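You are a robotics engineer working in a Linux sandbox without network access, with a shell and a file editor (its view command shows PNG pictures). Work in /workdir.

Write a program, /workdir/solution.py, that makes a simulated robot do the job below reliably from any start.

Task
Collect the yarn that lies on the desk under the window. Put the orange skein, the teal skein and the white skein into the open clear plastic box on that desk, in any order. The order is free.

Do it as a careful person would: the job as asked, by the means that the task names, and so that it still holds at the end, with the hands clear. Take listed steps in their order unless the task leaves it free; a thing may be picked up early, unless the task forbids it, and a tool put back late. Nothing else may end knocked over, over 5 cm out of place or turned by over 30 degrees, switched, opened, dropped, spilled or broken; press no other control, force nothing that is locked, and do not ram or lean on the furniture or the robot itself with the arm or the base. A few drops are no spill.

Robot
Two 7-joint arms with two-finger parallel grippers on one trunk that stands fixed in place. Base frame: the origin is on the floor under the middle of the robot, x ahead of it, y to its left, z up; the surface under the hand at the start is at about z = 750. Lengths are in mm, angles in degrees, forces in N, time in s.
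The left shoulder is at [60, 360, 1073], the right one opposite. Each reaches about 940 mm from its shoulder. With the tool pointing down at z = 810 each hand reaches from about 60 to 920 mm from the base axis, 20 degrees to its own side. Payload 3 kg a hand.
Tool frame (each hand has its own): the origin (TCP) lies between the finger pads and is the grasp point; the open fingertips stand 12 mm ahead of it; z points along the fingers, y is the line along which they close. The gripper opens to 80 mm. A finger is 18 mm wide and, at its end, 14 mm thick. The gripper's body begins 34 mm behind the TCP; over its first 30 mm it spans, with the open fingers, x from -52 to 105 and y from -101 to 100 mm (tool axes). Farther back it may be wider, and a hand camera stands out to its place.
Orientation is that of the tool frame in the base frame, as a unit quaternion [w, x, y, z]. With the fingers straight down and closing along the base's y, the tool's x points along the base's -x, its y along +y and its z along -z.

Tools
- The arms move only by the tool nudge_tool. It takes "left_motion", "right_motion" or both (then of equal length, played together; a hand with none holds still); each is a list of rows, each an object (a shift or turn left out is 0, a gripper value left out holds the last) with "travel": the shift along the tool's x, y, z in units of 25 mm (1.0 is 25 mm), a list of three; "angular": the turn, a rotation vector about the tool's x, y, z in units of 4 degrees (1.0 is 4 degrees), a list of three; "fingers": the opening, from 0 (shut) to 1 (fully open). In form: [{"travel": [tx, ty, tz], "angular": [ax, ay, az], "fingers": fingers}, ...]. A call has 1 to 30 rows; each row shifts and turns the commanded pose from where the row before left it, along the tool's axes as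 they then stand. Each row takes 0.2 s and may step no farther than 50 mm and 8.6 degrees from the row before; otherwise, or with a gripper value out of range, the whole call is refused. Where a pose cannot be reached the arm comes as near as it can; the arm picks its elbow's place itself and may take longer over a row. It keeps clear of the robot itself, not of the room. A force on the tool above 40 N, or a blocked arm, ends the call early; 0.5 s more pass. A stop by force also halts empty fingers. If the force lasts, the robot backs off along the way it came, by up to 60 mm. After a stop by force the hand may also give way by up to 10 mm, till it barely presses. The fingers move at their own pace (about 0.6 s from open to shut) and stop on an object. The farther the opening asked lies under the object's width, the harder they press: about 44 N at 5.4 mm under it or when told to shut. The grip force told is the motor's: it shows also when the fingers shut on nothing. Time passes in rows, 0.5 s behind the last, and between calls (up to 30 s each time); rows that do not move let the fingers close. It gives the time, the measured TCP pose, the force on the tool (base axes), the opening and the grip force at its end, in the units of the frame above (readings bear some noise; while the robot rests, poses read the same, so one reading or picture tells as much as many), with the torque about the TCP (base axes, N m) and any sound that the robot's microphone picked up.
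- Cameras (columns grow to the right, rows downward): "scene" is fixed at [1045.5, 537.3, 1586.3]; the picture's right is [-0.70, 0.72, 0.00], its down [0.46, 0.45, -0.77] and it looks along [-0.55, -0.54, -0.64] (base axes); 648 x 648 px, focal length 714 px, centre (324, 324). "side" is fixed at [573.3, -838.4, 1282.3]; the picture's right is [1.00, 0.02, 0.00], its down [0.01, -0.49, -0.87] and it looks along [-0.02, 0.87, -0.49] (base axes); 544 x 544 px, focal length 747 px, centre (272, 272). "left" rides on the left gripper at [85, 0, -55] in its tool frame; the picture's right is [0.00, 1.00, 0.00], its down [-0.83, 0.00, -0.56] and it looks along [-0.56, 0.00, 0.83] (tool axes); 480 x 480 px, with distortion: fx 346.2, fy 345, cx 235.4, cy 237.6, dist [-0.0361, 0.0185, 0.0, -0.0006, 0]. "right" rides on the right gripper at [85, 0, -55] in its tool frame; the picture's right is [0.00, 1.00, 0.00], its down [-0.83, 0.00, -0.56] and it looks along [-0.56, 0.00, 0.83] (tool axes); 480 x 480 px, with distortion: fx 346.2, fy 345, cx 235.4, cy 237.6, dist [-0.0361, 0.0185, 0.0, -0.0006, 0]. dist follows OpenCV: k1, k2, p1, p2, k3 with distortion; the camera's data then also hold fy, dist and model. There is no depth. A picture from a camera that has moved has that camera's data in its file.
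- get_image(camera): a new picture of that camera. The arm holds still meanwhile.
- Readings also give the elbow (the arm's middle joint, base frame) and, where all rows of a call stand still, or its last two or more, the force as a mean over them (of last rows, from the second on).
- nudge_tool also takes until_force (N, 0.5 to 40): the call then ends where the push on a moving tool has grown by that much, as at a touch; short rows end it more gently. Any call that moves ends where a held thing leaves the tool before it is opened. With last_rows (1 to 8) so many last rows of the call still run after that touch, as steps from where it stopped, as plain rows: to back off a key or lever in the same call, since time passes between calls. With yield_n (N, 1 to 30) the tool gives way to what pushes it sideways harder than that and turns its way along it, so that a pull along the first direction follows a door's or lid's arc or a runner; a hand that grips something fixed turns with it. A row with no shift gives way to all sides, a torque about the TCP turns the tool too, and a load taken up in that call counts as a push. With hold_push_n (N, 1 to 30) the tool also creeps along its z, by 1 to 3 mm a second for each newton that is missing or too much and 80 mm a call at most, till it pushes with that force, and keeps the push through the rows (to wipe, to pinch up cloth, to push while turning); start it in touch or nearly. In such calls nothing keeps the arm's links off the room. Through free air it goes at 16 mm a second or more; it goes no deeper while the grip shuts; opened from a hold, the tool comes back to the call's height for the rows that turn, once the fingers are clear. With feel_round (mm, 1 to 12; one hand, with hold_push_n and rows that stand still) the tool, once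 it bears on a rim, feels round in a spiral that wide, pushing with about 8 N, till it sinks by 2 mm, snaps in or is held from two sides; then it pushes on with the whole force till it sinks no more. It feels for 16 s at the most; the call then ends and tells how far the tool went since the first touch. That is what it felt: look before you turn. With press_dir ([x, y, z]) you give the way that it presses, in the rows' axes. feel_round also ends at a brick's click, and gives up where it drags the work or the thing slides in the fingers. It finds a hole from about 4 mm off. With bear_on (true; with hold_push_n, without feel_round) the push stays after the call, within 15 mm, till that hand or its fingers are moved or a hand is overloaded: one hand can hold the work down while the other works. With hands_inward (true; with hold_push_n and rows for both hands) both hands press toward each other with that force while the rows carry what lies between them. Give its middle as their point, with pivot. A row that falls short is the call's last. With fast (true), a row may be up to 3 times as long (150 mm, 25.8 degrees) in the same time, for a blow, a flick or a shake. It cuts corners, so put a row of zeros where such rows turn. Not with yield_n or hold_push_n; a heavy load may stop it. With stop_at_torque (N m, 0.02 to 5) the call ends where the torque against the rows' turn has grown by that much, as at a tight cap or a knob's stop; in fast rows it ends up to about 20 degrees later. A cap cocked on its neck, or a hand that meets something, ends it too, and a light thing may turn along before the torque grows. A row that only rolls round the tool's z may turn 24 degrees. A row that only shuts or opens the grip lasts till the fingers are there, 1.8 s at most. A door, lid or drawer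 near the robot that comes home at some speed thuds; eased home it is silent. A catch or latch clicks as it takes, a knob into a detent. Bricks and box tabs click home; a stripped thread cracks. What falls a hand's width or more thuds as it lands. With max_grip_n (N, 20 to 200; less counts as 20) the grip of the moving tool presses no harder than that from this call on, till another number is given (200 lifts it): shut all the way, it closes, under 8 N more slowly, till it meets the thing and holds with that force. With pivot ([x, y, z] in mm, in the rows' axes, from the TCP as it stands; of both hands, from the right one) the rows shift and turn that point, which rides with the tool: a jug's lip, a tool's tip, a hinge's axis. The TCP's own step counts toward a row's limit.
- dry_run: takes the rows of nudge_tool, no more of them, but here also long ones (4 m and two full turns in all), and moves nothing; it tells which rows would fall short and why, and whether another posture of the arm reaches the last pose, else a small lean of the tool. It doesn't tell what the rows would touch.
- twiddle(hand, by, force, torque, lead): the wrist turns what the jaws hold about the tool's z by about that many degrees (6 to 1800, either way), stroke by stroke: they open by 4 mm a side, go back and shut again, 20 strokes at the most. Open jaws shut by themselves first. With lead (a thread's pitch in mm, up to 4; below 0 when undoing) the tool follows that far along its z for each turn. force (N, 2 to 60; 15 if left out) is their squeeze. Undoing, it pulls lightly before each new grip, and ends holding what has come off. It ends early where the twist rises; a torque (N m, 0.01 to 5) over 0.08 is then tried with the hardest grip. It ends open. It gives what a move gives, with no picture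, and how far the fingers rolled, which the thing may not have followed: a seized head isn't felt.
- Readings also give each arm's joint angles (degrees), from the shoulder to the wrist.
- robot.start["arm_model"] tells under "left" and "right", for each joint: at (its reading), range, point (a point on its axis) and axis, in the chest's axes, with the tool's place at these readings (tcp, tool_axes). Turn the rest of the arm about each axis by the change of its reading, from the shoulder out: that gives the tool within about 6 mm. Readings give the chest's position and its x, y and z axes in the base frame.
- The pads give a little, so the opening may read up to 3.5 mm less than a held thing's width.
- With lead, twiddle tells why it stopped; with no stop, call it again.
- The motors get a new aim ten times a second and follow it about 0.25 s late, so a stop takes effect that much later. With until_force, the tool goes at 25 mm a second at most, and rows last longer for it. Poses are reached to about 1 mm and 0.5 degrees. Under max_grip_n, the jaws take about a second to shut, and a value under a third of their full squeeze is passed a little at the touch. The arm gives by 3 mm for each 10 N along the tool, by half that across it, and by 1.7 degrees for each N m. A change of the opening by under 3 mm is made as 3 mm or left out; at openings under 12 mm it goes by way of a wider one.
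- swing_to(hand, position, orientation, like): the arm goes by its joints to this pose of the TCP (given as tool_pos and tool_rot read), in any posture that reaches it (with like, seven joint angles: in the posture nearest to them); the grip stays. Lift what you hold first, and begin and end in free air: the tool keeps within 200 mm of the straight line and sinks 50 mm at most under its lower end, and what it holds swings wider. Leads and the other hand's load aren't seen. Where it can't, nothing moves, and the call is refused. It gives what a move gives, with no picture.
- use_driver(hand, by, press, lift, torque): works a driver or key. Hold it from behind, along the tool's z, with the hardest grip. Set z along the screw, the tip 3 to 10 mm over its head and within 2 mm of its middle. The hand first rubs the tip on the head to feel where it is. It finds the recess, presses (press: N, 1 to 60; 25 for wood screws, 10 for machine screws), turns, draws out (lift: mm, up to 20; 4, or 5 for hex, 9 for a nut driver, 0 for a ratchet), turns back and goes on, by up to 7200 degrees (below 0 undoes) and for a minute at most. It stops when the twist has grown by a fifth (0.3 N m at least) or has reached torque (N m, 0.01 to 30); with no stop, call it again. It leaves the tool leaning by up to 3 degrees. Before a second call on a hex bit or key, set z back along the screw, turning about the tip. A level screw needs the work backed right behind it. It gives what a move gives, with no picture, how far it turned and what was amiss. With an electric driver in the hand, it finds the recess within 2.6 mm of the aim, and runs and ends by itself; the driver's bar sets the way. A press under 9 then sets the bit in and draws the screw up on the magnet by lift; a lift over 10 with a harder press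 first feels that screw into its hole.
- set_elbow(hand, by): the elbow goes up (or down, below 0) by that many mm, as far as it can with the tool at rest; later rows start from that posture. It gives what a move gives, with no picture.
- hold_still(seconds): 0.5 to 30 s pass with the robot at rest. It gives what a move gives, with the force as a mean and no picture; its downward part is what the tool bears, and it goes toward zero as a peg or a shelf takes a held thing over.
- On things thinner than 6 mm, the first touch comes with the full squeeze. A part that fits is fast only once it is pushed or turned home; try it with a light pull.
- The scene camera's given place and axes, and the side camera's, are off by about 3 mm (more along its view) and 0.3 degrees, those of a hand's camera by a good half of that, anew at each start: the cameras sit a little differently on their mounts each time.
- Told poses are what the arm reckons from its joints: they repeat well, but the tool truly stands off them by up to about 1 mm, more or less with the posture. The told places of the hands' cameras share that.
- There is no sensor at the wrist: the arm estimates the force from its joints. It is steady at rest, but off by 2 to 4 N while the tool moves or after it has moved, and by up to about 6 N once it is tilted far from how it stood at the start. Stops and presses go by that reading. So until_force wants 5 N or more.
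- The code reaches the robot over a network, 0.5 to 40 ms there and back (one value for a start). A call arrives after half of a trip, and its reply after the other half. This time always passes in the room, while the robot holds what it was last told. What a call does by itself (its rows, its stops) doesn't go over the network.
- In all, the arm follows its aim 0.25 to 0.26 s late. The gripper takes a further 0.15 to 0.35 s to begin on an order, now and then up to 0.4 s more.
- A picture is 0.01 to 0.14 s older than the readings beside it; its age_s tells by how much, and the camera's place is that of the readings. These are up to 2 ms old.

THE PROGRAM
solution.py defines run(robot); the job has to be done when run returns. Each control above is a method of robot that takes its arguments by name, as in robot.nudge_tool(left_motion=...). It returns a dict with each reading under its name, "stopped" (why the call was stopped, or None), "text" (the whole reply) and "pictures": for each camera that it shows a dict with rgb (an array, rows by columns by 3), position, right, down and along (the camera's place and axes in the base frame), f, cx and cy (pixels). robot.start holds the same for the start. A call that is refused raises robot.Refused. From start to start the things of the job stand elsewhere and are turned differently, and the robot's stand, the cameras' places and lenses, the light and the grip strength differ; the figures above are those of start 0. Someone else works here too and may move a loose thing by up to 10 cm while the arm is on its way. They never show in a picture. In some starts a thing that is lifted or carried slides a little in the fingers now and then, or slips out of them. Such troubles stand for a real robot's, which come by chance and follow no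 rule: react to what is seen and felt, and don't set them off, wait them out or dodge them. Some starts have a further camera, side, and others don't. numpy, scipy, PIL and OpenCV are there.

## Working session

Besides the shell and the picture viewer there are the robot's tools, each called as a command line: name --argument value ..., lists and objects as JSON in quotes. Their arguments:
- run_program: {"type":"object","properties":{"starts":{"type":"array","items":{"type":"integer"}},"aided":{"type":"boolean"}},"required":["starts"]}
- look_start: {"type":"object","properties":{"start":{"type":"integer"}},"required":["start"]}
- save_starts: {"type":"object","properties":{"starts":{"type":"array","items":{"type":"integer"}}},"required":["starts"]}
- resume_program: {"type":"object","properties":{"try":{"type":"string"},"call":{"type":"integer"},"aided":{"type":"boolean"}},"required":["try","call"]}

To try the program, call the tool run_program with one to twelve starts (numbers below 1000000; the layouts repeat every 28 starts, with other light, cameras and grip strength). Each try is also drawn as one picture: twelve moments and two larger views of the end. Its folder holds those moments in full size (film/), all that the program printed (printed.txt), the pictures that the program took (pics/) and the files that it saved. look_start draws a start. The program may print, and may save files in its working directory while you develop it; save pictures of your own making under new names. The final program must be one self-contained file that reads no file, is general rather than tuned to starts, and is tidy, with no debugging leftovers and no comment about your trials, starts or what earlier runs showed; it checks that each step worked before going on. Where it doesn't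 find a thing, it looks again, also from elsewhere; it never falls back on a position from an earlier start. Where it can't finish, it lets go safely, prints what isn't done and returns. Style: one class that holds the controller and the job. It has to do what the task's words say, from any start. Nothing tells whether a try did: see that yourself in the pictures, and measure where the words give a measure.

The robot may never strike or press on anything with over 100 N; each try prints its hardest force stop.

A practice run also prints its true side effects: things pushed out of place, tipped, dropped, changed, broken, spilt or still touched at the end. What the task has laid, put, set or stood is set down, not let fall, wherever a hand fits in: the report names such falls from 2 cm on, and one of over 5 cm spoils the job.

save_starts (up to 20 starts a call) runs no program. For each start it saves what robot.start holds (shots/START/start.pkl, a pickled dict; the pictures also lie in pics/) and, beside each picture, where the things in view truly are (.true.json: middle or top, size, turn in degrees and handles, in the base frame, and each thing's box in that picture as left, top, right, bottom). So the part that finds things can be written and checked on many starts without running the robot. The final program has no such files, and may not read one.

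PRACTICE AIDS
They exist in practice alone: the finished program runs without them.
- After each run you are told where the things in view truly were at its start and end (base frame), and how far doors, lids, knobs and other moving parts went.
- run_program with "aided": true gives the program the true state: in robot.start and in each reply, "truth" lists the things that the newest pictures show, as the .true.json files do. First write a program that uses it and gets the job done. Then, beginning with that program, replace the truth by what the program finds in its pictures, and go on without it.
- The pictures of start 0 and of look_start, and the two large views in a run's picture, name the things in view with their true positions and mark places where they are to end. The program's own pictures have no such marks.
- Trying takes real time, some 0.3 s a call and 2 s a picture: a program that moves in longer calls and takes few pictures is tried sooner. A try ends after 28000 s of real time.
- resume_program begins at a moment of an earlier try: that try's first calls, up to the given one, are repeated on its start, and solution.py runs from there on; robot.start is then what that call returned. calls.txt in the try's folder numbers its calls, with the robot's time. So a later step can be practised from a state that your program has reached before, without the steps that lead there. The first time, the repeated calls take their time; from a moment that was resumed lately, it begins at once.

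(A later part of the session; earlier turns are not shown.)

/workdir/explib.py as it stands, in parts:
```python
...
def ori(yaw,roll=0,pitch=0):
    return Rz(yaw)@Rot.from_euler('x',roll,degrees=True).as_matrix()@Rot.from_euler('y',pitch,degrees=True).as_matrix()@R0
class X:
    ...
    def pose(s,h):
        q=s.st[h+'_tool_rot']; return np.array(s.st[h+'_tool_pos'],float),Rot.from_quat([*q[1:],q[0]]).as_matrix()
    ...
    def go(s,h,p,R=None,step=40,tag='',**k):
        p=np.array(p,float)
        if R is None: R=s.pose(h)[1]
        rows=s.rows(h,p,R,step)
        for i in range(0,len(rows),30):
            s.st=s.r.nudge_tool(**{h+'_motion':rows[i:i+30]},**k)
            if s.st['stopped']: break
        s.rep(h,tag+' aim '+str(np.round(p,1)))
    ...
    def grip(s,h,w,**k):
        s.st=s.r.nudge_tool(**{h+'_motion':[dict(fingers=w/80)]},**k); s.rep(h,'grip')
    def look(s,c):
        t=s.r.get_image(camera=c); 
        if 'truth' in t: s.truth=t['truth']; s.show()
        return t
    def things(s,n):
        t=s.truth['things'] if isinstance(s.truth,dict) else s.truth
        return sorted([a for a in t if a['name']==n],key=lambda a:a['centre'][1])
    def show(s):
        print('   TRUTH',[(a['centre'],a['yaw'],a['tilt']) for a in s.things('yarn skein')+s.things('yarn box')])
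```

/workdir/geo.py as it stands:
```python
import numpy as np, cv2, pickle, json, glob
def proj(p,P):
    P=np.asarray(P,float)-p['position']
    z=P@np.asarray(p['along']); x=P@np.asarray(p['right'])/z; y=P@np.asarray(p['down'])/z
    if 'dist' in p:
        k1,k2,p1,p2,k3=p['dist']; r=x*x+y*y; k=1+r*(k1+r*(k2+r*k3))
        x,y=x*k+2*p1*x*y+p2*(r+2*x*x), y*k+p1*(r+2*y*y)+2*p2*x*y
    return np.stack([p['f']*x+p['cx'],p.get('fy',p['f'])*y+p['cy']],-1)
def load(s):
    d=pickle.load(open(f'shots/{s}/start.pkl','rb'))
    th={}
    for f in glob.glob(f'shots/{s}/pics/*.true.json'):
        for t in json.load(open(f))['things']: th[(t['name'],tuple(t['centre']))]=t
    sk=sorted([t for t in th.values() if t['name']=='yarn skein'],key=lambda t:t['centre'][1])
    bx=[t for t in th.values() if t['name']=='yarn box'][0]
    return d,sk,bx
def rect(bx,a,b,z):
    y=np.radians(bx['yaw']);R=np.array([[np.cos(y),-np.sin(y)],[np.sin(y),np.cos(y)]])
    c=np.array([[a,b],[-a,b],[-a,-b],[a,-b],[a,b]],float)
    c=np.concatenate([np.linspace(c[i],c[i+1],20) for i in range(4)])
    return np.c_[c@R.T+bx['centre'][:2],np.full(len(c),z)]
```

run_program --starts '[12]' --aided true

```text
start 12: the program ran to its end; ended at 62 s after 45 calls; force stops 1, the hardest at 40 N; side effects: none; picture: runs/006_start12/film.png
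truly, at the start (base frame, mm): yarn skein middle [648.0, -223.0, 787.0], turned -177.0 degrees; yarn box middle [670.0, 340.0, 830.0], turned 0.0 degrees; yarn skein middle [594.0, 128.0, 787.0], turned 5.0 degrees; yarn skein middle [721.0, -30.0, 787.0], turned -64.0 degrees; webcam shutter middle [913.0, 127.0, 1173.0], slid to 0.0 (shut 0.0, open 22.0)
truly, at the end (base frame, mm): yarn skein middle [648.0, -223.0, 787.0], turned -177.0 degrees; yarn box middle [670.0, 352.0, 830.0], turned 0.0 degrees; yarn skein middle [638.0, 98.0, 787.0], turned 5.0 degrees; yarn skein middle [721.0, -30.0, 787.0], turned -64.0 degrees; sale computer middle [964.0, 116.0, 967.0], turned -103.0 degrees; webcam shutter middle [913.0, 127.0, 1173.0], slid to 0.0 (shut 0.0, open 22.0); sale computer power button middle [875.0, -89.0, 839.0], slid to -0.0 (shut 0.0, open 2.0); calculator plus key middle [842.0, 318.0, 764.0], slid to -0.0 (shut 0.0, open 2.0); calculator minus key middle [863.0, 310.0, 764.0], slid to -0.0 (shut 0.0, open 2.0); calculator equals key middle [850.0, 342.0, 764.0], slid to -0.0 (shut 0.0, open 2.0); calculator times key middle [885.0, 302.0, 764.0], slid to -0.0 (shut 0.0, open 2.0); calculator three key middle [872.0, 334.0, 764.0], slid to -0.0 (shut 0.0, open 2.0); calculator slash key middle [906.0, 294.0, 764.0], slid to -0.0 (shut 0.0, open 2.0); memo pad middle [762.0, -427.0, 818.0], turned -95.0 degrees; calculator six key middle [893.0, 326.0, 764.0], slid to -0.0 (shut 0.0, open 2.0); calculator zero key middle [859.0, 365.0, 764.0], slid to -0.0 (shut 0.0, open 2.0)
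truly, parts that move: webcam shutter slides from 0 (shut) to 22 (open) mm: 0 at the start, 0 to 0 on the way, 0 at the end; sale computer power button slides from 0 (shut) to 2 (open) mm: -0 at the start, -0 to -0 on the way, -0 at the end; calculator plus key slides from 0 (shut) to 2 (open) mm: -0 at the start, -0 to -0 on the way, -0 at the end; calculator minus key slides from 0 (shut) to 2 (open) mm: -0 at the start, -0 to -0 on the way, -0 at the end; calculator equals key slides from 0 (shut) to 2 (open) mm: -0 at the start, -0 to -0 on the way, -0 at the end; calculator times key slides from 0 (shut) to 2 (open) mm: -0 at the start, -0 to -0 on the way, -0 at the end; calculator three key slides from 0 (shut) to 2 (open) mm: -0 at the start, -0 to -0 on the way, -0 at the end; calculator slash key slides from 0 (shut) to 2 (open) mm: -0 at the start, -0 to -0 on the way, -0 at the end
asked; the 
PROBE press t 44.2 [633.2, 101.1, 830.5] F [-0.8, -0.3, 0.8] w 59.5 0.0 
PROBE drag 60 5 (0, 40) aim [633.  141.  830.5] t 48.8 [633.1, 141.1, 828.9] F [-1.9, -2.9, 2.4] w 59.8 0.0 
 aim [633.1 141.1 868.9] t 49.7 [633.0, 142.1, 864.9] F [-0.9, -0.8, -2.9] w 59.8 0.0 
   TRUTH [([648.0, -223.0, 787.0], -177.0, 0), ([721.0, -30.0, 787.0], -64.0, 0), ([637.0, 108.0, 787.0], 5.0, 0), ([670.0, 352.0, 830.0], 0.0, 0)]
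grip t 50.9 [633.4, 141.3, 864.9] F [-1.2, -0.8, -2.6] w 39.5 0.2 
 aim [637. 108. 845.] t 51.8 [636.4, 107.3, 845.0] F [-1.2, 1.9, -2.3] w 39.5 0.1 
PROBE top aim [637. 108. 825.] t 54.5 [637.1, 107.9, 836.0] F [-1.2, 1.8, -1.6] w 39.5 0.1 stopped in row 11 (left hand): the force on the tool changed by as much as was asked; the 
PROBE press aim [637. 108. 830.] t 55.8 [637.0, 107.9, 833.0] F [0.0, 1.3, -0.1] w 39.5 0.0 
PROBE drag 40 None (0, -40) aim [637.   67.9 833. ] t 58.4 [636.6, 67.3, 831.9] F [-1.8, 0.7, 1.0] w 39.5 0.3 
 aim [636.6  67.3 871.9] t 59.3 [636.7, 68.3, 869.9] F [-3.6, 0.4, -3.1] w 39.5 0.1 
   TRUTH [([648.0, -223.0, 787.0], -177.0, 0), ([721.0, -30.0, 787.0], -64.0, 0), ([638.0, 98.0, 787.0], 5.0, 0), ([670.0, 352.0, 830.0], 0.0, 0)]
 aim [ 600.  100. 1000.] t 62.2 [601.0, 99.3, 999.8] F [-1.8, -0.6, -2.0] w 39.5 0.0 
PROBE [700, -100, 800] 788 every row is in reach ['stopped', 'text', 'every row is in reach', 'truth', 'pictures']
PROBE [700, -130, 800] 806 every row is in reach ['stopped', 'text', 'every row is in reach', 'truth', 'pictures']
PROBE [700, -160, 800] 825 left hand would fall short: row 1 (row 1: the arm is stretched; short by 28.0 mm and 0.0 degrees; no clear posture reaches the last pose from here; it does with the tool turned by [-21.0, -21.0, 0.0]  ['stopped', 'text', 'left hand would fall short', 'truth', 'pictures']
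PROBE [600, -200, 800] 778 every row is in reach ['stopped', 'text', 'every row is in reach', 'truth', 'pictures']
PROBE [600, -240, 800] 807 left hand would fall short: row 1 (row 1: the arm is stretched; short by 5.0 mm and 0.0 degrees; no clear posture reaches the last pose from here; it does with the tool turned by [-30.0, 0.0, 0.0] deg ['stopped', 'text', 'left hand would fall short', 'truth', 'pictures']
PROBE [760, 0, 800] 787 every row is in reach ['stopped', 'text', 'every row is in reach', 'truth', 'pictures']
PROBE [760, -40, 800] 806 every row is in reach ['stopped', 'text', 'every row is in reach', 'truth', 'pictures']
[3.55, -10.25, 2.61, 112.16, 0.49, 78.15, 6.02]
```

```bash
cd /workdir; grep -E "PROBE|TRUTH" $(ls -d runs/*|tail -1)/printed.txt | sed 's/\.0,/,/g; s/\.0\]/]/g; s/(\[648, -223, 787\], -177, 0), //' | cut -c1-190 | head -21
```

```text
   TRUTH [([721, -30, 787], -64, 0), ([594, 128, 787], 5, 0), ([670, 340, 830], 0, 0)]
PROBE top aim [594. 128. 825.] t 11.6 [593.3, 128, 831.5] F [-1.7, 1.3, 3.1] w 39.9 0.0 stopped in row 15 (left hand): the force on the tool passed its limit at 40 N (the reading
PROBE press t 13.1 [593.2, 128.4, 829.9] F [-0.8, 0.7, 1.8] w 39.9 0.0 
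PROBE drag 40 8 (0, -40) aim [594.   88.  829.9] t 15.8 [594.7, 87.2, 827.8] F [-1.4, 1.1, 2.3] w 39.9 0.1 
   TRUTH [([721, -30, 787], -64, 0), ([598, 110, 787], 5, 0), ([670, 340, 830], 0, 0)]
PROBE top aim [598. 110. 825.] t 22.0 [597.7, 110.1, 833.1] F [-1.9, 1.3, 4.9] w 39.9 0.0 stopped in row 15 (left hand): the force on the tool changed by as much as was asked; the 
PROBE press t 23.5 [598, 109.6, 827.4] F [-0.4, 2, 4.2] w 40.2 0.1 
PROBE drag 40 12 (30, 0) aim [628.  110.  827.4] t 25.6 [627.2, 109.8, 824.4] F [-5, 0.4, 10.3] w 40.2 0.7 
   TRUTH [([721, -30, 787], -64, 0), ([612, 109, 787], 5, 0), ([670, 340, 830], 0, 0)]
PROBE top aim [612. 109. 825.] t 32.5 [612, 109.5, 833.2] F [-0.6, -0.4, 0.5] w 0.0 16.5 stopped in row 16 (left hand): the force on the tool changed by as much as was asked; the 
PROBE press t 34.0 [611.3, 109.3, 829.7] F [-4.9, 3.2, 10.5] w 0.0 16.6 
PROBE drag 0 8 (30, -10) aim [642.   99.  829.7] t 36.4 [642.9, 99.3, 826.1] F [-6.5, 4.7, 13.1] w 0.0 16.4 
   TRUTH [([721, -30, 787], -64, 0), ([633, 101, 787], 5, 0), ([670, 340, 830], 0, 0)]
PROBE top aim [633. 101. 825.] t 42.7 [633.8, 100.9, 833.8] F [-0.2, 0, 0.3] w 59.5 0.0 stopped in row 14 (left hand): the force on the tool changed by as much as was asked; the 
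PROBE press t 44.2 [633.2, 101.1, 830.5] F [-0.8, -0.3, 0.8] w 59.5 0.0 
PROBE drag 60 5 (0, 40) aim [633.  141.  830.5] t 48.8 [633.1, 141.1, 828.9] F [-1.9, -2.9, 2.4] w 59.8 0.0 
   TRUTH [([721, -30, 787], -64, 0), ([637, 108, 787], 5, 0), ([670, 352, 830], 0, 0)]
PROBE top aim [637. 108. 825.] t 54.5 [637.1, 107.9, 836] F [-1.2, 1.8, -1.6] w 39.5 0.1 stopped in row 11 (left hand): the force on the tool changed by as much as was asked; the 
PROBE press aim [637. 108. 830.] t 55.8 [637, 107.9, 833] F [0, 1.3, -0.1] w 39.5 0.0 
PROBE drag 40 None (0, -40) aim [637.   67.9 833. ] t 58.4 [636.6, 67.3, 831.9] F [-1.8, 0.7, 1] w 39.5 0.3 
   TRUTH [([721, -30, 787], -64, 0), ([638, 98, 787], 5, 0), ([670, 352, 830], 0, 0)]
```

```bash
cd /workdir; cat explib.py > solution.py; cat >> solution.py <<'E'
def run(robot):
    x=X(robot); x.show()
    L='left'
    x.go('right',[480,-400,1150],ori(0))
    def cur():
        t=robot.get_image(camera=L); x.truth=t['truth']; s=x.things('yarn skein')[-1]; return np.array(s['centre']),s['yaw']
    c=np.array(x.things('yarn skein')[-1]['centre'])
    x.go(L,[c[0],c[1],1000],ori(90)); 
    sg=-1
    for w,depth,step in [(0,3,4),(0,6,4),(0,12,4),(0,20,4),(0,12,1.5),(0,12,10),(30,12,4),(30,22,4)]:
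        x.grip(L,w)
        x.go(L,[c[0],c[1],843],ori(90),step=20)
        x.go(L,[c[0],c[1],837-depth],ori(90),step=0.8,tag='PROBE press')
        x.go(L,[c[0],c[1]+sg*40,837-depth],ori(90),step=step,tag=f'PROBE drag')
        x.go(L,x.pose(L)[0]+[0,0,40],ori(90),step=10)
        c2,yaw=cur(); print('PROBE RESULT',w,depth,step,c2-c,yaw); c=c2; sg=-1 if c[1]>-25 else 1
    x.go(L,[600,100,1000],ori(0))
E
```

```text
(no output)
```

run_program --starts '[20]' --aided true

```text
start 20: the program ran to its end; ended at 98 s after 52 calls; force stops 1, the hardest at 40 N; side effects: none; picture: runs/007_start20/film.png
truly, at the start (base frame, mm): yarn skein middle [700.0, -250.0, 787.0], turned 0.0 degrees; yarn box middle [670.0, 290.0, 830.0], turned 0.0 degrees; yarn skein middle [660.0, -13.0, 787.0], turned 0.0 degrees; yarn skein middle [707.0, -161.0, 787.0], turned 180.0 degrees; webcam shutter middle [913.0, 78.0, 1173.0], slid to 0.0 (shut 0.0, open 22.0); sale computer middle [964.0, 66.0, 967.0], turned -103.0 degrees
truly, at the end (base frame, mm): yarn skein middle [700.0, -250.0, 787.0], turned 0.0 degrees; yarn box middle [670.0, 290.0, 830.0], turned 0.0 degrees; yarn skein middle [686.0, -34.0, 787.0], turned -1.0 degrees; yarn skein middle [707.0, -161.0, 787.0], turned 180.0 degrees; sale computer middle [964.0, 66.0, 967.0], turned -103.0 degrees; webcam shutter middle [913.0, 78.0, 1173.0], slid to 0.0 (shut 0.0, open 22.0); calculator plus key middle [841.0, 268.0, 764.0], slid to -0.0 (shut 0.0, open 2.0); calculator minus key middle [863.0, 260.0, 764.0], slid to -0.0 (shut 0.0, open 2.0); calculator equals key middle [850.0, 292.0, 764.0], slid to -0.0 (shut 0.0, open 2.0); sale computer power button middle [875.0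, -139.0, 839.0], slid to -0.0 (shut 0.0, open 2.0); calculator times key middle [885.0, 252.0, 764.0], slid to -0.0 (shut 0.0, open 2.0); calculator three key middle [872.0, 284.0, 764.0], slid to -0.0 (shut 0.0, open 2.0); calculator zero key middle [859.0, 315.0, 764.0], slid to -0.0 (shut 0.0, open 2.0); calculator slash key middle [906.0, 245.0, 764.0], slid to -0.0 (shut 0.0, open 2.0); calculator six key middle [893.0, 276.0, 764.0], slid to -0.0 (shut 0.0, open 2.0); calculator two key middle [880.0, 307.0, 764.0], slid to -0.0 (shut 0.0, open 2.0)
truly, parts that move: webcam shutter slides from 0 (shut) to 22 (open) mm: 0 at the start, 0 to 0 on the way, 0 at the end; sale computer power button slides from 0 (shut) to 2 (open) mm: -0 at the start, -0 to -0 on the way, -0 at the end; calculator plus key slides from 0 (shut) to 2 (open) mm: -0 at the start, -0 to -0 on the way, -0 at the end; calculator minus key slides from 0 (shut) to 2 (open) mm: -0 at the start, -0 to -0 on the way, -0 at the end; calculator times key slides from 0 (shut) to 2 (open) mm: -0 at the start, -0 to -0 on the way, -0 at the end; calculator slash key slides from 0 (shut) to 2 (open) mm: -0 at the start, -0 to -0 on the way, -0 at the end; calculator equals key slides from 0 (shut) to 2 (open) mm: -0 at the start, -0 to -0 on the way, -0 at the end; calculator three key slides from 0 (shut) to 2 (open) mm: -0 at the start, -0 to -0 on the way, -0 at the end
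T 0 12 4 [ 4. 18.  0.] 0.0
grip t 36.5 [663.9, 9.3, 860.4] F [-1.8, 1.5, -0.3] w 0.0 22.8 
 aim [667. -13. 843.] t 37.4 [666.9, -12.4, 843.6] F [-0.3, 0.1, -1.0] w 0.0 22.7 
PROBE press aim [667. -13. 817.] t 45.3 [667.6, -13.6, 823.7] F [-1.1, 1.3, 6.5] w 0.0 22.9 
PROBE drag aim [667. -53. 817.] t 47.8 [667.4, -49.9, 817.9] F [-5.0, 9.6, 21.9] w 0.0 23.2 
 aim [667.4 -49.9 857.9] t 49.1 [666.1, -51.7, 849.0] F [-1.0, 0.7, -0.3] w 0.0 23.1 
PROBE RESULT 0 20 4 [  7. -24.   0.] -2.0
grip t 49.9 [666.2, -51.8, 849.1] F [-1.1, 0.8, -0.2] w 0.0 22.8 
 aim [674. -37. 843.] t 50.8 [674.1, -37.1, 843.7] F [-0.2, 0.4, -1.5] w 0.0 22.9 
PROBE press aim [674. -37. 825.] t 56.1 [673.9, -38.2, 828.7] F [-2.0, 0.2, 4.6] w 0.0 22.8 
PROBE drag aim [674.   3. 825.] t 62.2 [674.0, 4.6, 825.0] F [-6.2, 1.2, 15.1] w 0.0 23.3 
 aim [674.    4.6 865. ] t 63.7 [674.4, 4.7, 860.5] F [0.8, 0.4, -1.9] w 0.0 23.1 
PROBE RESULT 0 12 1.5 [4. 3. 0.] -2.0
grip t 64.4 [674.2, 4.9, 861.1] F [0.4, 0.2, -1.6] w 0.0 22.7 
 aim [678. -34. 843.] t 65.6 [677.4, -34.3, 843.3] F [-0.8, 0.8, -1.1] w 0.0 22.9 
PROBE press aim [678. -34. 825.] t 70.7 [677.9, -34.7, 829.5] F [1.5, -0.3, 3.9] w 0.0 22.7 
PROBE drag aim [678.   6. 825.] t 72.2 [677.4, 3.9, 826.2] F [0.3, -2.2, 4.0] w 0.0 23.0 
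 aim [677.4   3.9 866.2] t 73.5 [677.0, 6.2, 860.7] F [0.5, 0.7, 0.2] w 0.0 22.7 
PROBE RESULT 0 12 10 [ 3. 17.  0.] -1.0
grip t 74.7 [677.0, 6.2, 860.8] F [0.5, 0.8, 0.2] w 30.0 0.0 
 aim [681. -17. 843.] t 75.6 [681.9, -17.6, 842.7] F [-0.2, 0.7, -2.3] w 30.0 0.1 
PROBE press aim [681. -17. 825.] t 80.7 [682.1, -17.5, 829.4] F [-2.7, 0.9, 5.9] w 30.1 0.9 
PROBE drag aim [681. -57. 825.] t 83.2 [681.3, -54.9, 824.8] F [-2.1, 3.9, 11.2] w 30.0 0.0 
 aim [681.3 -54.9 864.8] t 84.6 [680.6, -56.2, 859.6] F [-0.8, -0.4, -0.5] w 30.0 0.0 
PROBE RESULT 30 12 4 [  3. -21.   0.] -1.0
grip t 85.3 [680.8, -56.2, 859.9] F [-0.8, -0.3, -0.4] w 30.0 0.1 
 aim [684. -38. 843.] t 86.2 [683.7, -37.7, 843.9] F [0.1, 0.1, -0.5] w 30.0 0.1 
PROBE press aim [684. -38. 815.] t 91.2 [684.1, -37.8, 831.8] F [-1.3, 0.7, 1.2] w 30.0 0.1 stopped in row 22 (left hand): the force on the tool passed its limit at 40 N (the reading
PROBE drag aim [684.   2. 815.] t 94.0 [683.7, -0.3, 822.3] F [-8.6, -0.9, 17.0] w 30.0 0.0 
 aim [ 6.837e+02 -3.000e-01  8.623e+02] t 95.3 [683.9, 1.7, 855.0] F [0.0, -0.3, -0.4] w 30.0 0.0 
PROBE RESULT 30 22 4 [2. 4. 0.] -1.0
 aim [ 600.  100. 1000.] t 98.2 [599.1, 99.9, 1000.5] F [-0.3, 0.7, 0.2] w 30.0 0.1
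```

```bash
cd /workdir; grep -E "PROBE" $(ls -d runs/*|tail -1)/printed.txt | sed 's/\.0,/,/g; s/\.0\]/]/g' | cut -c1-170
```

```text
PROBE press aim [660. -13. 834.] t 11.0 [660.6, -13.2, 835.4] F [-2.7, 0.2, 2.1] w 0.0 22.7 
PROBE drag aim [660. -53. 834.] t 13.5 [659.2, -53.4, 833.7] F [-1.2, 1, 4.6] w 0.0 22.6 
PROBE RESULT 0 3 4 [  1. -10.   0.] -1.0
PROBE press aim [661. -23. 831.] t 20.5 [661.4, -23, 833.6] F [-1.3, -1, 2] w 0.0 23.1 
PROBE drag aim [661. -63. 831.] t 23.2 [660.7, -63.2, 832.4] F [-1.5, -0.7, 3.5] w 0.0 23.1 
PROBE RESULT 0 6 4 [ 2. -8.  0.] -1.0
PROBE press aim [663. -31. 825.] t 31.7 [663.3, -31.3, 828.8] F [-0.5, -0.7, 3.4] w 0.0 23.0 
PROBE drag aim [663.   9. 825.] t 34.4 [662.8, 7.6, 825.3] F [-8, -0.3, 16] w 0.0 22.7 
PROBE RESULT 0 12 4 [ 4. 18.  0.] 0.0
PROBE press aim [667. -13. 817.] t 45.3 [667.6, -13.6, 823.7] F [-1.1, 1.3, 6.5] w 0.0 22.9 
PROBE drag aim [667. -53. 817.] t 47.8 [667.4, -49.9, 817.9] F [-5, 9.6, 21.9] w 0.0 23.2 
PROBE RESULT 0 20 4 [  7. -24.   0.] -2.0
PROBE press aim [674. -37. 825.] t 56.1 [673.9, -38.2, 828.7] F [-2, 0.2, 4.6] w 0.0 22.8 
PROBE drag aim [674.   3. 825.] t 62.2 [674, 4.6, 825] F [-6.2, 1.2, 15.1] w 0.0 23.3 
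PROBE RESULT 0 12 1.5 [4. 3. 0.] -2.0
PROBE press aim [678. -34. 825.] t 70.7 [677.9, -34.7, 829.5] F [1.5, -0.3, 3.9] w 0.0 22.7 
PROBE drag aim [678.   6. 825.] t 72.2 [677.4, 3.9, 826.2] F [0.3, -2.2, 4] w 0.0 23.0 
PROBE RESULT 0 12 10 [ 3. 17.  0.] -1.0
PROBE press aim [681. -17. 825.] t 80.7 [682.1, -17.5, 829.4] F [-2.7, 0.9, 5.9] w 30.1 0.9 
PROBE drag aim [681. -57. 825.] t 83.2 [681.3, -54.9, 824.8] F [-2.1, 3.9, 11.2] w 30.0 0.0 
PROBE RESULT 30 12 4 [  3. -21.   0.] -1.0
PROBE press aim [684. -38. 815.] t 91.2 [684.1, -37.8, 831.8] F [-1.3, 0.7, 1.2] w 30.0 0.1 stopped in row 22 (left hand): the force on the tool passed its limit at 40 N 
PROBE drag aim [684.   2. 815.] t 94.0 [683.7, -0.3, 822.3] F [-8.6, -0.9, 17] w 30.0 0.0 
PROBE RESULT 30 22 4 [2. 4. 0.] -1.0
```

```bash
cd /workdir; cat explib.py > solution.py; cat >> solution.py <<'E'
import pickle
def run(robot):
    x=X(robot); H='right'
    p=robot.start['pictures']['side']
    R=np.c_[-p['right'],p['along'],p['down']]; R=Rot.from_matrix(R).as_matrix()
    c=p['position']+520*p['along']+120*p['down']
    out=[]
    for a in (0,90):
        Ra=R@Rot.from_euler('z',a,degrees=True).as_matrix()
        x.go(H,c,Ra)
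        t=robot.get_image(camera='side'); out.append((x.pose(H),t['pictures']['side']))
    pickle.dump(out,open('hand.pkl','wb'))
E
```

```text
(no output)
```

run_program --starts '[0]'

```text
start 0: the program ran to its end; ended at 5 s after 4 calls; force stops 0; side effects: none; picture: runs/008_start0/film.png
truly, at the start (base frame, mm): yarn skein middle [643.0, -322.0, 787.0], turned -180.0 degrees; yarn box middle [634.0, 250.0, 830.0], turned -176.0 degrees; yarn skein middle [755.0, -29.0, 787.0], turned -85.0 degrees; yarn skein middle [594.0, -169.0, 787.0], turned 68.0 degrees; webcam shutter middle [913.0, 28.0, 1173.0], slid to 0.0 (shut 0.0, open 22.0)
truly, at the end (base frame, mm): yarn skein middle [643.0, -322.0, 787.0], turned -180.0 degrees; yarn box middle [634.0, 250.0, 830.0], turned -176.0 degrees; yarn skein middle [755.0, -29.0, 787.0], turned -85.0 degrees; yarn skein middle [594.0, -169.0, 787.0], turned 68.0 degrees; memo pad middle [763.0, -527.0, 818.0], turned -95.0 degrees; tablet case middle [761.0, -528.0, 810.0], turned -97.0 degrees; pocket folder middle [762.0, -534.0, 797.0], turned -96.0 degrees; day planner middle [767.0, -528.0, 781.0], turned -99.0 degrees; pocket folder middle [765.0, -533.0, 768.0], turned -98.0 degrees; order book middle [765.0, -532.0, 757.0], turned -96.0 degrees; sale computer power button middle [875.0, -189.0, 839.0], slid to -0.0 (shut 0.0, open 2.0); webcam shutter middle [913.0, 28.0, 1173.0], slid to 0.0 (shut 0.0, open 22.0)
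truly, parts that move: webcam shutter slides from 0 (shut) to 22 (open) mm: 0 at the start, 0 to 0 on the way, 0 at the end; sale computer power button slides from 0 (shut) to 2 (open) mm: -0 at the start, -0 to -0 on the way, -0 at the end
 aim [ 564.2 -443.1  923.9] t 2.2 [563.1, -443.2, 924.0] F [-0.7, 0.1, -1.6] w 80.1 0.0 
 aim [ 564.2 -443.1  923.9] t 5.1 [565.3, -443.6, 923.8] F [-0.6, 0.0, -2.2] w 80.1 0.1
```

```bash
cd /workdir; cat > t2.py <<'E'
from geo import *
f=sorted(glob.glob('runs/*/hand.pkl')+glob.glob('runs/*/*/hand.pkl'))[-1]
ims=[]
for k,((c,R),p) in enumerate(pickle.load(open(f,'rb'))):
    S=3
    a,z=np.meshgrid(np.arange(-130,130,1/S),np.arange(-270,30,1/S))
    P=c+a[...,None]*R[:,k]+z[...,None]*R[:,2]
    uv=proj(p,P).astype(np.float32)
    im=cv2.remap(p['rgb'][:,:,::-1].copy(),uv[...,0],uv[...,1],cv2.INTER_CUBIC)
    for v in range(-120,130,20):
        cv2.line(im,((v+130)*S,0),((v+130)*S,900),(0,0,255),1); cv2.putText(im,str(v),((v+130)*S,895),0,.45,(0,255,0),1)
    for v in range(-260,30,20):
        cv2.line(im,(0,(v+270)*S),(780,(v+270)*S),(0,0,255),1); cv2.putText(im,str(v),(0,(v+270)*S),0,.45,(0,255,0),1)
    ims.append(im)
cv2.imwrite('v/a.png',np.hstack(ims))
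E
python3 t2.py
```

```text
(no output)
```

View /workdir/v/a.png

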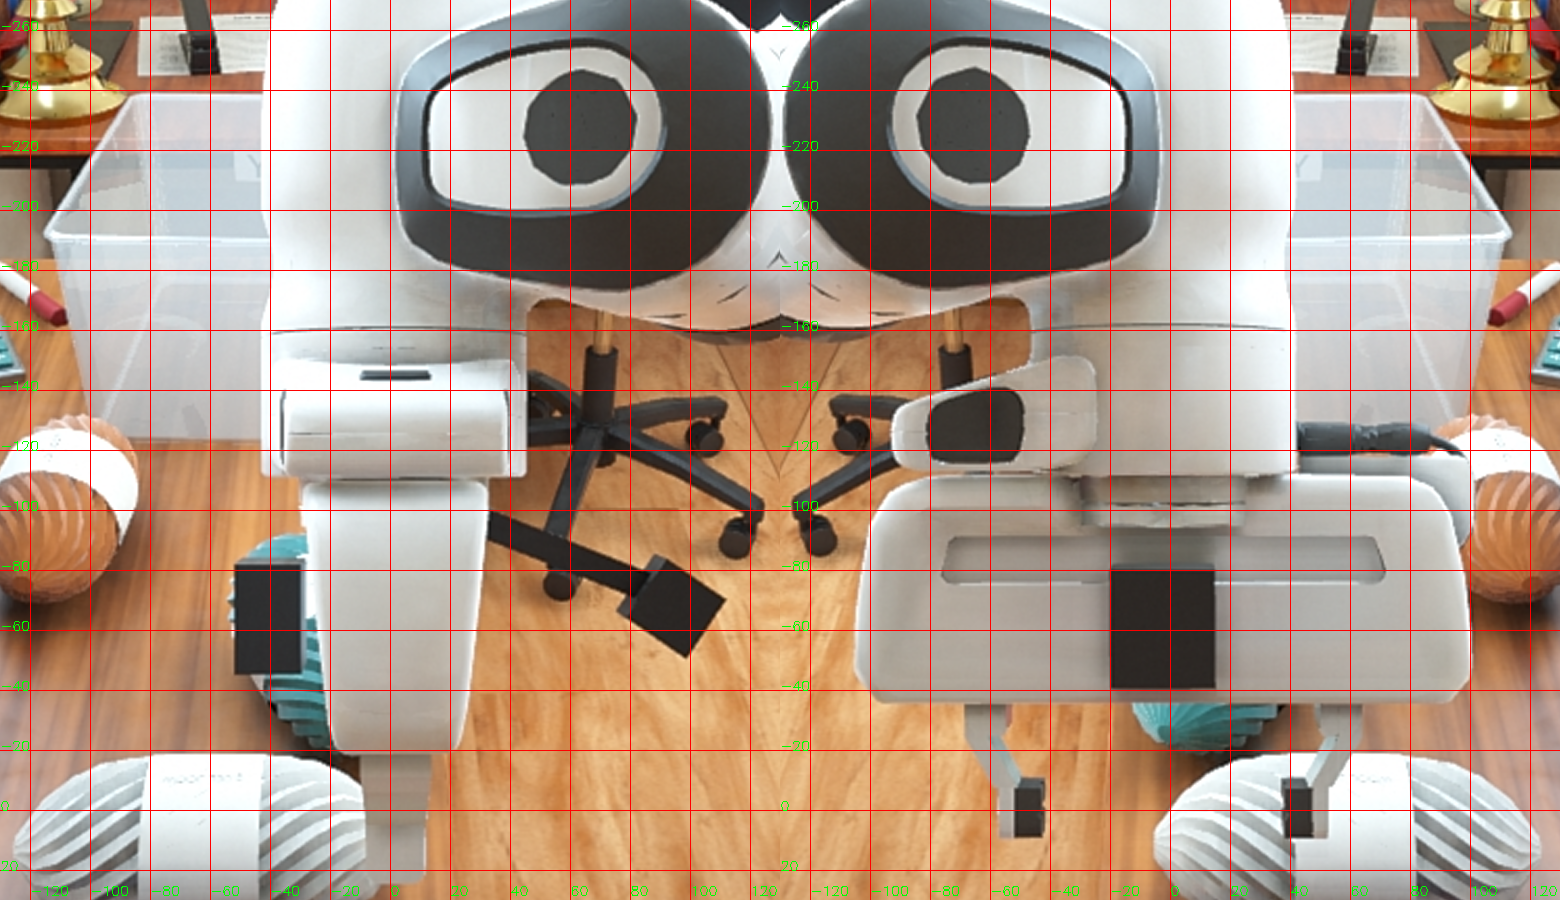

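```bash
cd /workdir; mkdir -p src; cat > src/geom.py <<'E'
import itertools
from collections import namedtuple

import cv2
import numpy as np
from scipy import ndimage
from scipy.spatial.transform import Rotation

# Lengths are in mm, angles in degrees, forces in N; places are in the base frame.
DESK_Z = 750.0
SKEIN_SIZE = (160.0, 72.0, 75.0)
BOX_SIZE = (248.0, 298.0, 160.0)
BOX_WALL = 4.0
RIM_Z = DESK_Z + BOX_SIZE[2]
COLOURS = ("orange", "teal", "white")

OPEN = 80.0
TIP_AHEAD = 12.0
GRIP_DEPTH = 27.0           # of the TCP under the top of a skein
GRIP_FORCE = 30.0
TRAVEL_Z = 995.0            # a held skein clears the rim from this height of the TCP
WRIST_REACH = 705.0         # from the shoulder, with the elbow still bent

# An upright block: middle, heading of its length, size.
Block = namedtuple("Block", "x y z yaw length width height")
# A pose of the TCP: yaw 0 has the camera toward the robot; lean tips the hand away from it.
Pose = namedtuple("Pose", "x y z yaw lean", defaults=(0.0, 0.0))


# ---------------------------------------------------------------------------- geometry

def heading(yaw):
    """Level unit vector at this yaw."""
    return np.array([np.cos(np.radians(yaw)), np.sin(np.radians(yaw)), 0.0])


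def wrap(angle, period=360.0):
    return (angle + period / 2) % period - period / 2


def place_of(thing):
    return np.array(thing[:3], float)


def shifted(thing, by):
    x, y, z = place_of(thing) + by
    return thing._replace(x=x, y=y, z=z)


def top_of(block):
    return block.z + block.height / 2


def axes_of(thing):
    """Columns: along, across and up."""
    return np.column_stack([heading(thing.yaw), heading(thing.yaw + 90), [0, 0, 1]])


def local(points, thing):
    return (points - place_of(thing)) @ axes_of(thing)


def tool_axes(pose):
    turn = Rotation.from_euler("ZY", [pose.yaw, pose.lean], degrees=True)
    return turn.as_matrix() @ np.diag([-1.0, 1.0, -1.0])


def surface(*spans, spacing=9.0):
    """Points on the faces of a cuboid given by its three (low, high) spans."""
    ticks = [np.linspace(a, b, int(np.ceil(abs(b - a) / spacing)) + 1) for a, b in spans]
    points = np.stack(np.meshgrid(*ticks), -1).reshape(-1, 3)
    return points[np.isclose(points[:, :, None], np.array(spans)).any(axis=(1, 2))]


HAND_BODY = np.vstack([
    surface((-30, 30), (-101, 101), (-108, -36)),
    surface((-52, -30), (-17, 17), (-83, -45)),                 # block on the back
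    surface((30, 80), (-6, 6), (-100, -72)),                    # camera stalk
    surface((76, 111), (-14, 14), (-86, -51)),                  # camera
    surface((-45, 45), (-93, 45), (-155, -110), spacing=20),    # flange
    surface((-52, 52), (-52, 52), (-270, -155), spacing=30),    # wrist
])
FINGER = np.vstack([surface((-9, 9), (0, 15), (-10, TIP_AHEAD), spacing=5),
                    surface((-10, 10), (0, 24), (-36, -14), spacing=5)])


def hand_points(pose, opening):
    finger = FINGER + [0, opening / 2, 0]
    points = np.vstack([HAND_BODY, finger, finger * [1, -1, 1]])
    return points @ tool_axes(pose).T + place_of(pose)


def block_points(block):
    """Outline of a block, just over its foot."""
    ring = surface((-block.length / 2, block.length / 2), (-block.width / 2, block.width / 2),
                   (0, 1e-2))
    ring = ring[(np.abs(ring[:, :2]) > np.array(block[4:6]) / 2 - 1).any(axis=1)]
    return ring @ axes_of(block).T + place_of(block) - [0, 0, block.height / 2 - 12]


def clearance(points, blocks):
    """Least distance from the points to the blocks, taken as solid down to the desk."""
    least = np.inf
    for block in blocks:
        out = local(points, block)
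        out[:, :2] = np.abs(out[:, :2])
        out -= np.array(block[4:]) / 2
        distance = np.linalg.norm(np.maximum(out, 0), axis=1) + np.minimum(out.max(axis=1), 0)
        least = min(least, distance.min())
    return least


def walls_of(box):
    along, across = heading(box.yaw), heading(box.yaw + 90)
    return [wall for side in (-0.5, 0.5) for wall in (
        shifted(box, side * (box.length - BOX_WALL) * along)._replace(length=BOX_WALL),
        shifted(box, side * (box.width - BOX_WALL) * across)._replace(width=BOX_WALL))]


def lies_in(skein, box):
    u, v, _ = np.abs(local(place_of(skein), box))
    return u < box.length / 2 - 25 and v < box.width / 2 - 25 and skein.z < RIM_Z - 20
E
cat > proto.py <<'E'
def run(robot):
    from types import SimpleNamespace
    S=SimpleNamespace(st=robot.start,last={})
    def note(r,tag):
        for t in r.get('truth',{}).get('things',[]) if isinstance(r.get('truth'),dict) else r.get('truth',[]):
            pass
    x=X(robot)
    def T():
        t=robot.get_image(camera='scene'); x.truth=t['truth']
        return x.things('yarn skein'),x.things('yarn box')
    def tr(tag,h):
        t=x.st['truth']; t=t['things'] if isinstance(t,dict) else t
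        p,R=x.pose(h)
        print('##',tag,x.st['time'],np.round(p).tolist(),'w',x.st[h+'_gripper_width'],x.st[h+'_gripper_force'],[(a['name'][5:],[int(v) for v in a['centre']],int(a['yaw']),a['tilt']) for a in t if a['name'].startswith('yarn')],(x.st['stopped'] or '')[:70])
        x.truth=t
    def go(h,p,yaw,tag,step=35,**k):
        for i in range(4):
            x.go(h,p,ori(yaw),step=step,**k); tr(tag,h)
            if not (x.st['stopped'] and 'left the tool' in x.st['stopped']): break
            robot.get_image(camera=h)
    x.rep=lambda *a:None
    tr('start','left')
    go('left',[480,120,1220],0,'ov'); go('right',[480,-290,1220],0,'ov')
    x.look('left'); x.look('right')
    def near(c):
        return min(x.things('yarn skein'),key=lambda s:np.hypot(s['centre'][0]-c[0],s['centre'][1]-c[1]))
    def blk(t): return Block(*t['centre'],t['yaw'],*t['size'])
    done=0
    for it in range(6):
        box=blk(x.things('yarn box')[0]); sk=[blk(s) for s in x.things('yarn skein')]
        cands=[]
        for s in sk:
            if lies_in(s,box): continue
            p=Pose(s.x,s.y,798,wrap(s.yaw,180))
            if clearance(hand_points(p,80),walls_of(box)+[o for o in sk if o is not s])<3: continue
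            cands.append(('left' if np.hypot(s.x-60,s.y-360)<785 else 'right',s))
        if not cands: break
        h,s=min(cands,key=lambda c:(c[0],-c[1].y))
        if h=='right': go('left',[520,330,1200],0,'park')
        yaw=wrap(s.yaw,180)
        go(h,[s.x,s.y,995],yaw,'above'); x.look(h)
        s=blk(near(s)); yaw=wrap(s.yaw,180)
        go(h,[s.x,s.y,995],yaw,'above2')
        go(h,[s.x,s.y,870],yaw,'low',until_force=8); x.look(h)
        s2=blk(near(s))
        if np.hypot(s2.x-s.x,s2.y-s.y)>3:
            go(h,[s.x,s.y,995],yaw,'moved'); continue
        go(h,[s.x,s.y,798],yaw,'down',step=4,until_force=8)
        if x.st['stopped']:
            go(h,[s.x,s.y,995],yaw,'blocked'); continue
        x.st=robot.nudge_tool(**{h+'_motion':[dict(fingers=0)]+[{}]*4},max_grip_n=30); tr('grip',h)
        go(h,[s.x,s.y,995],yaw,'lift',step=20); x.look(h)
        box=blk(x.things('yarn box')[0])
        if h=='left':
            by=wrap(box.yaw,180); tgt=place_of(box)+16*heading(by); tgt[2]=995; z=802+75*done
        else:
            by=0; tgt=np.array([650,-40,995.]); z=798
        if x.st[h+'_gripper_width']>20:
            go(h,tgt,by,'carry',step=25); x.look(h)
        if x.st[h+'_gripper_width']>20:
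            tgt[2]=z-8; go(h,tgt,by,'lower',step=4,until_force=6)
            done+=h=='left'
        x.grip(h,80); tr('open',h)
        p=x.pose(h)[0]; p[2]=995; go(h,p,np.degrees(np.arctan2(-x.pose(h)[1][1,0],-x.pose(h)[1][0,0])),'up')
        if h=='right': go('right',[480,-290,1220],0,'ov')
        go('left',[480,120,1220],0,'ov'); x.look('left'); x.look('right')
        if done==2: break
E
cat src/geom.py explib.py proto.py | sed 's/; s.show()$//' > solution.py; python3 -c "import solution"
```

```text
(no output)
```

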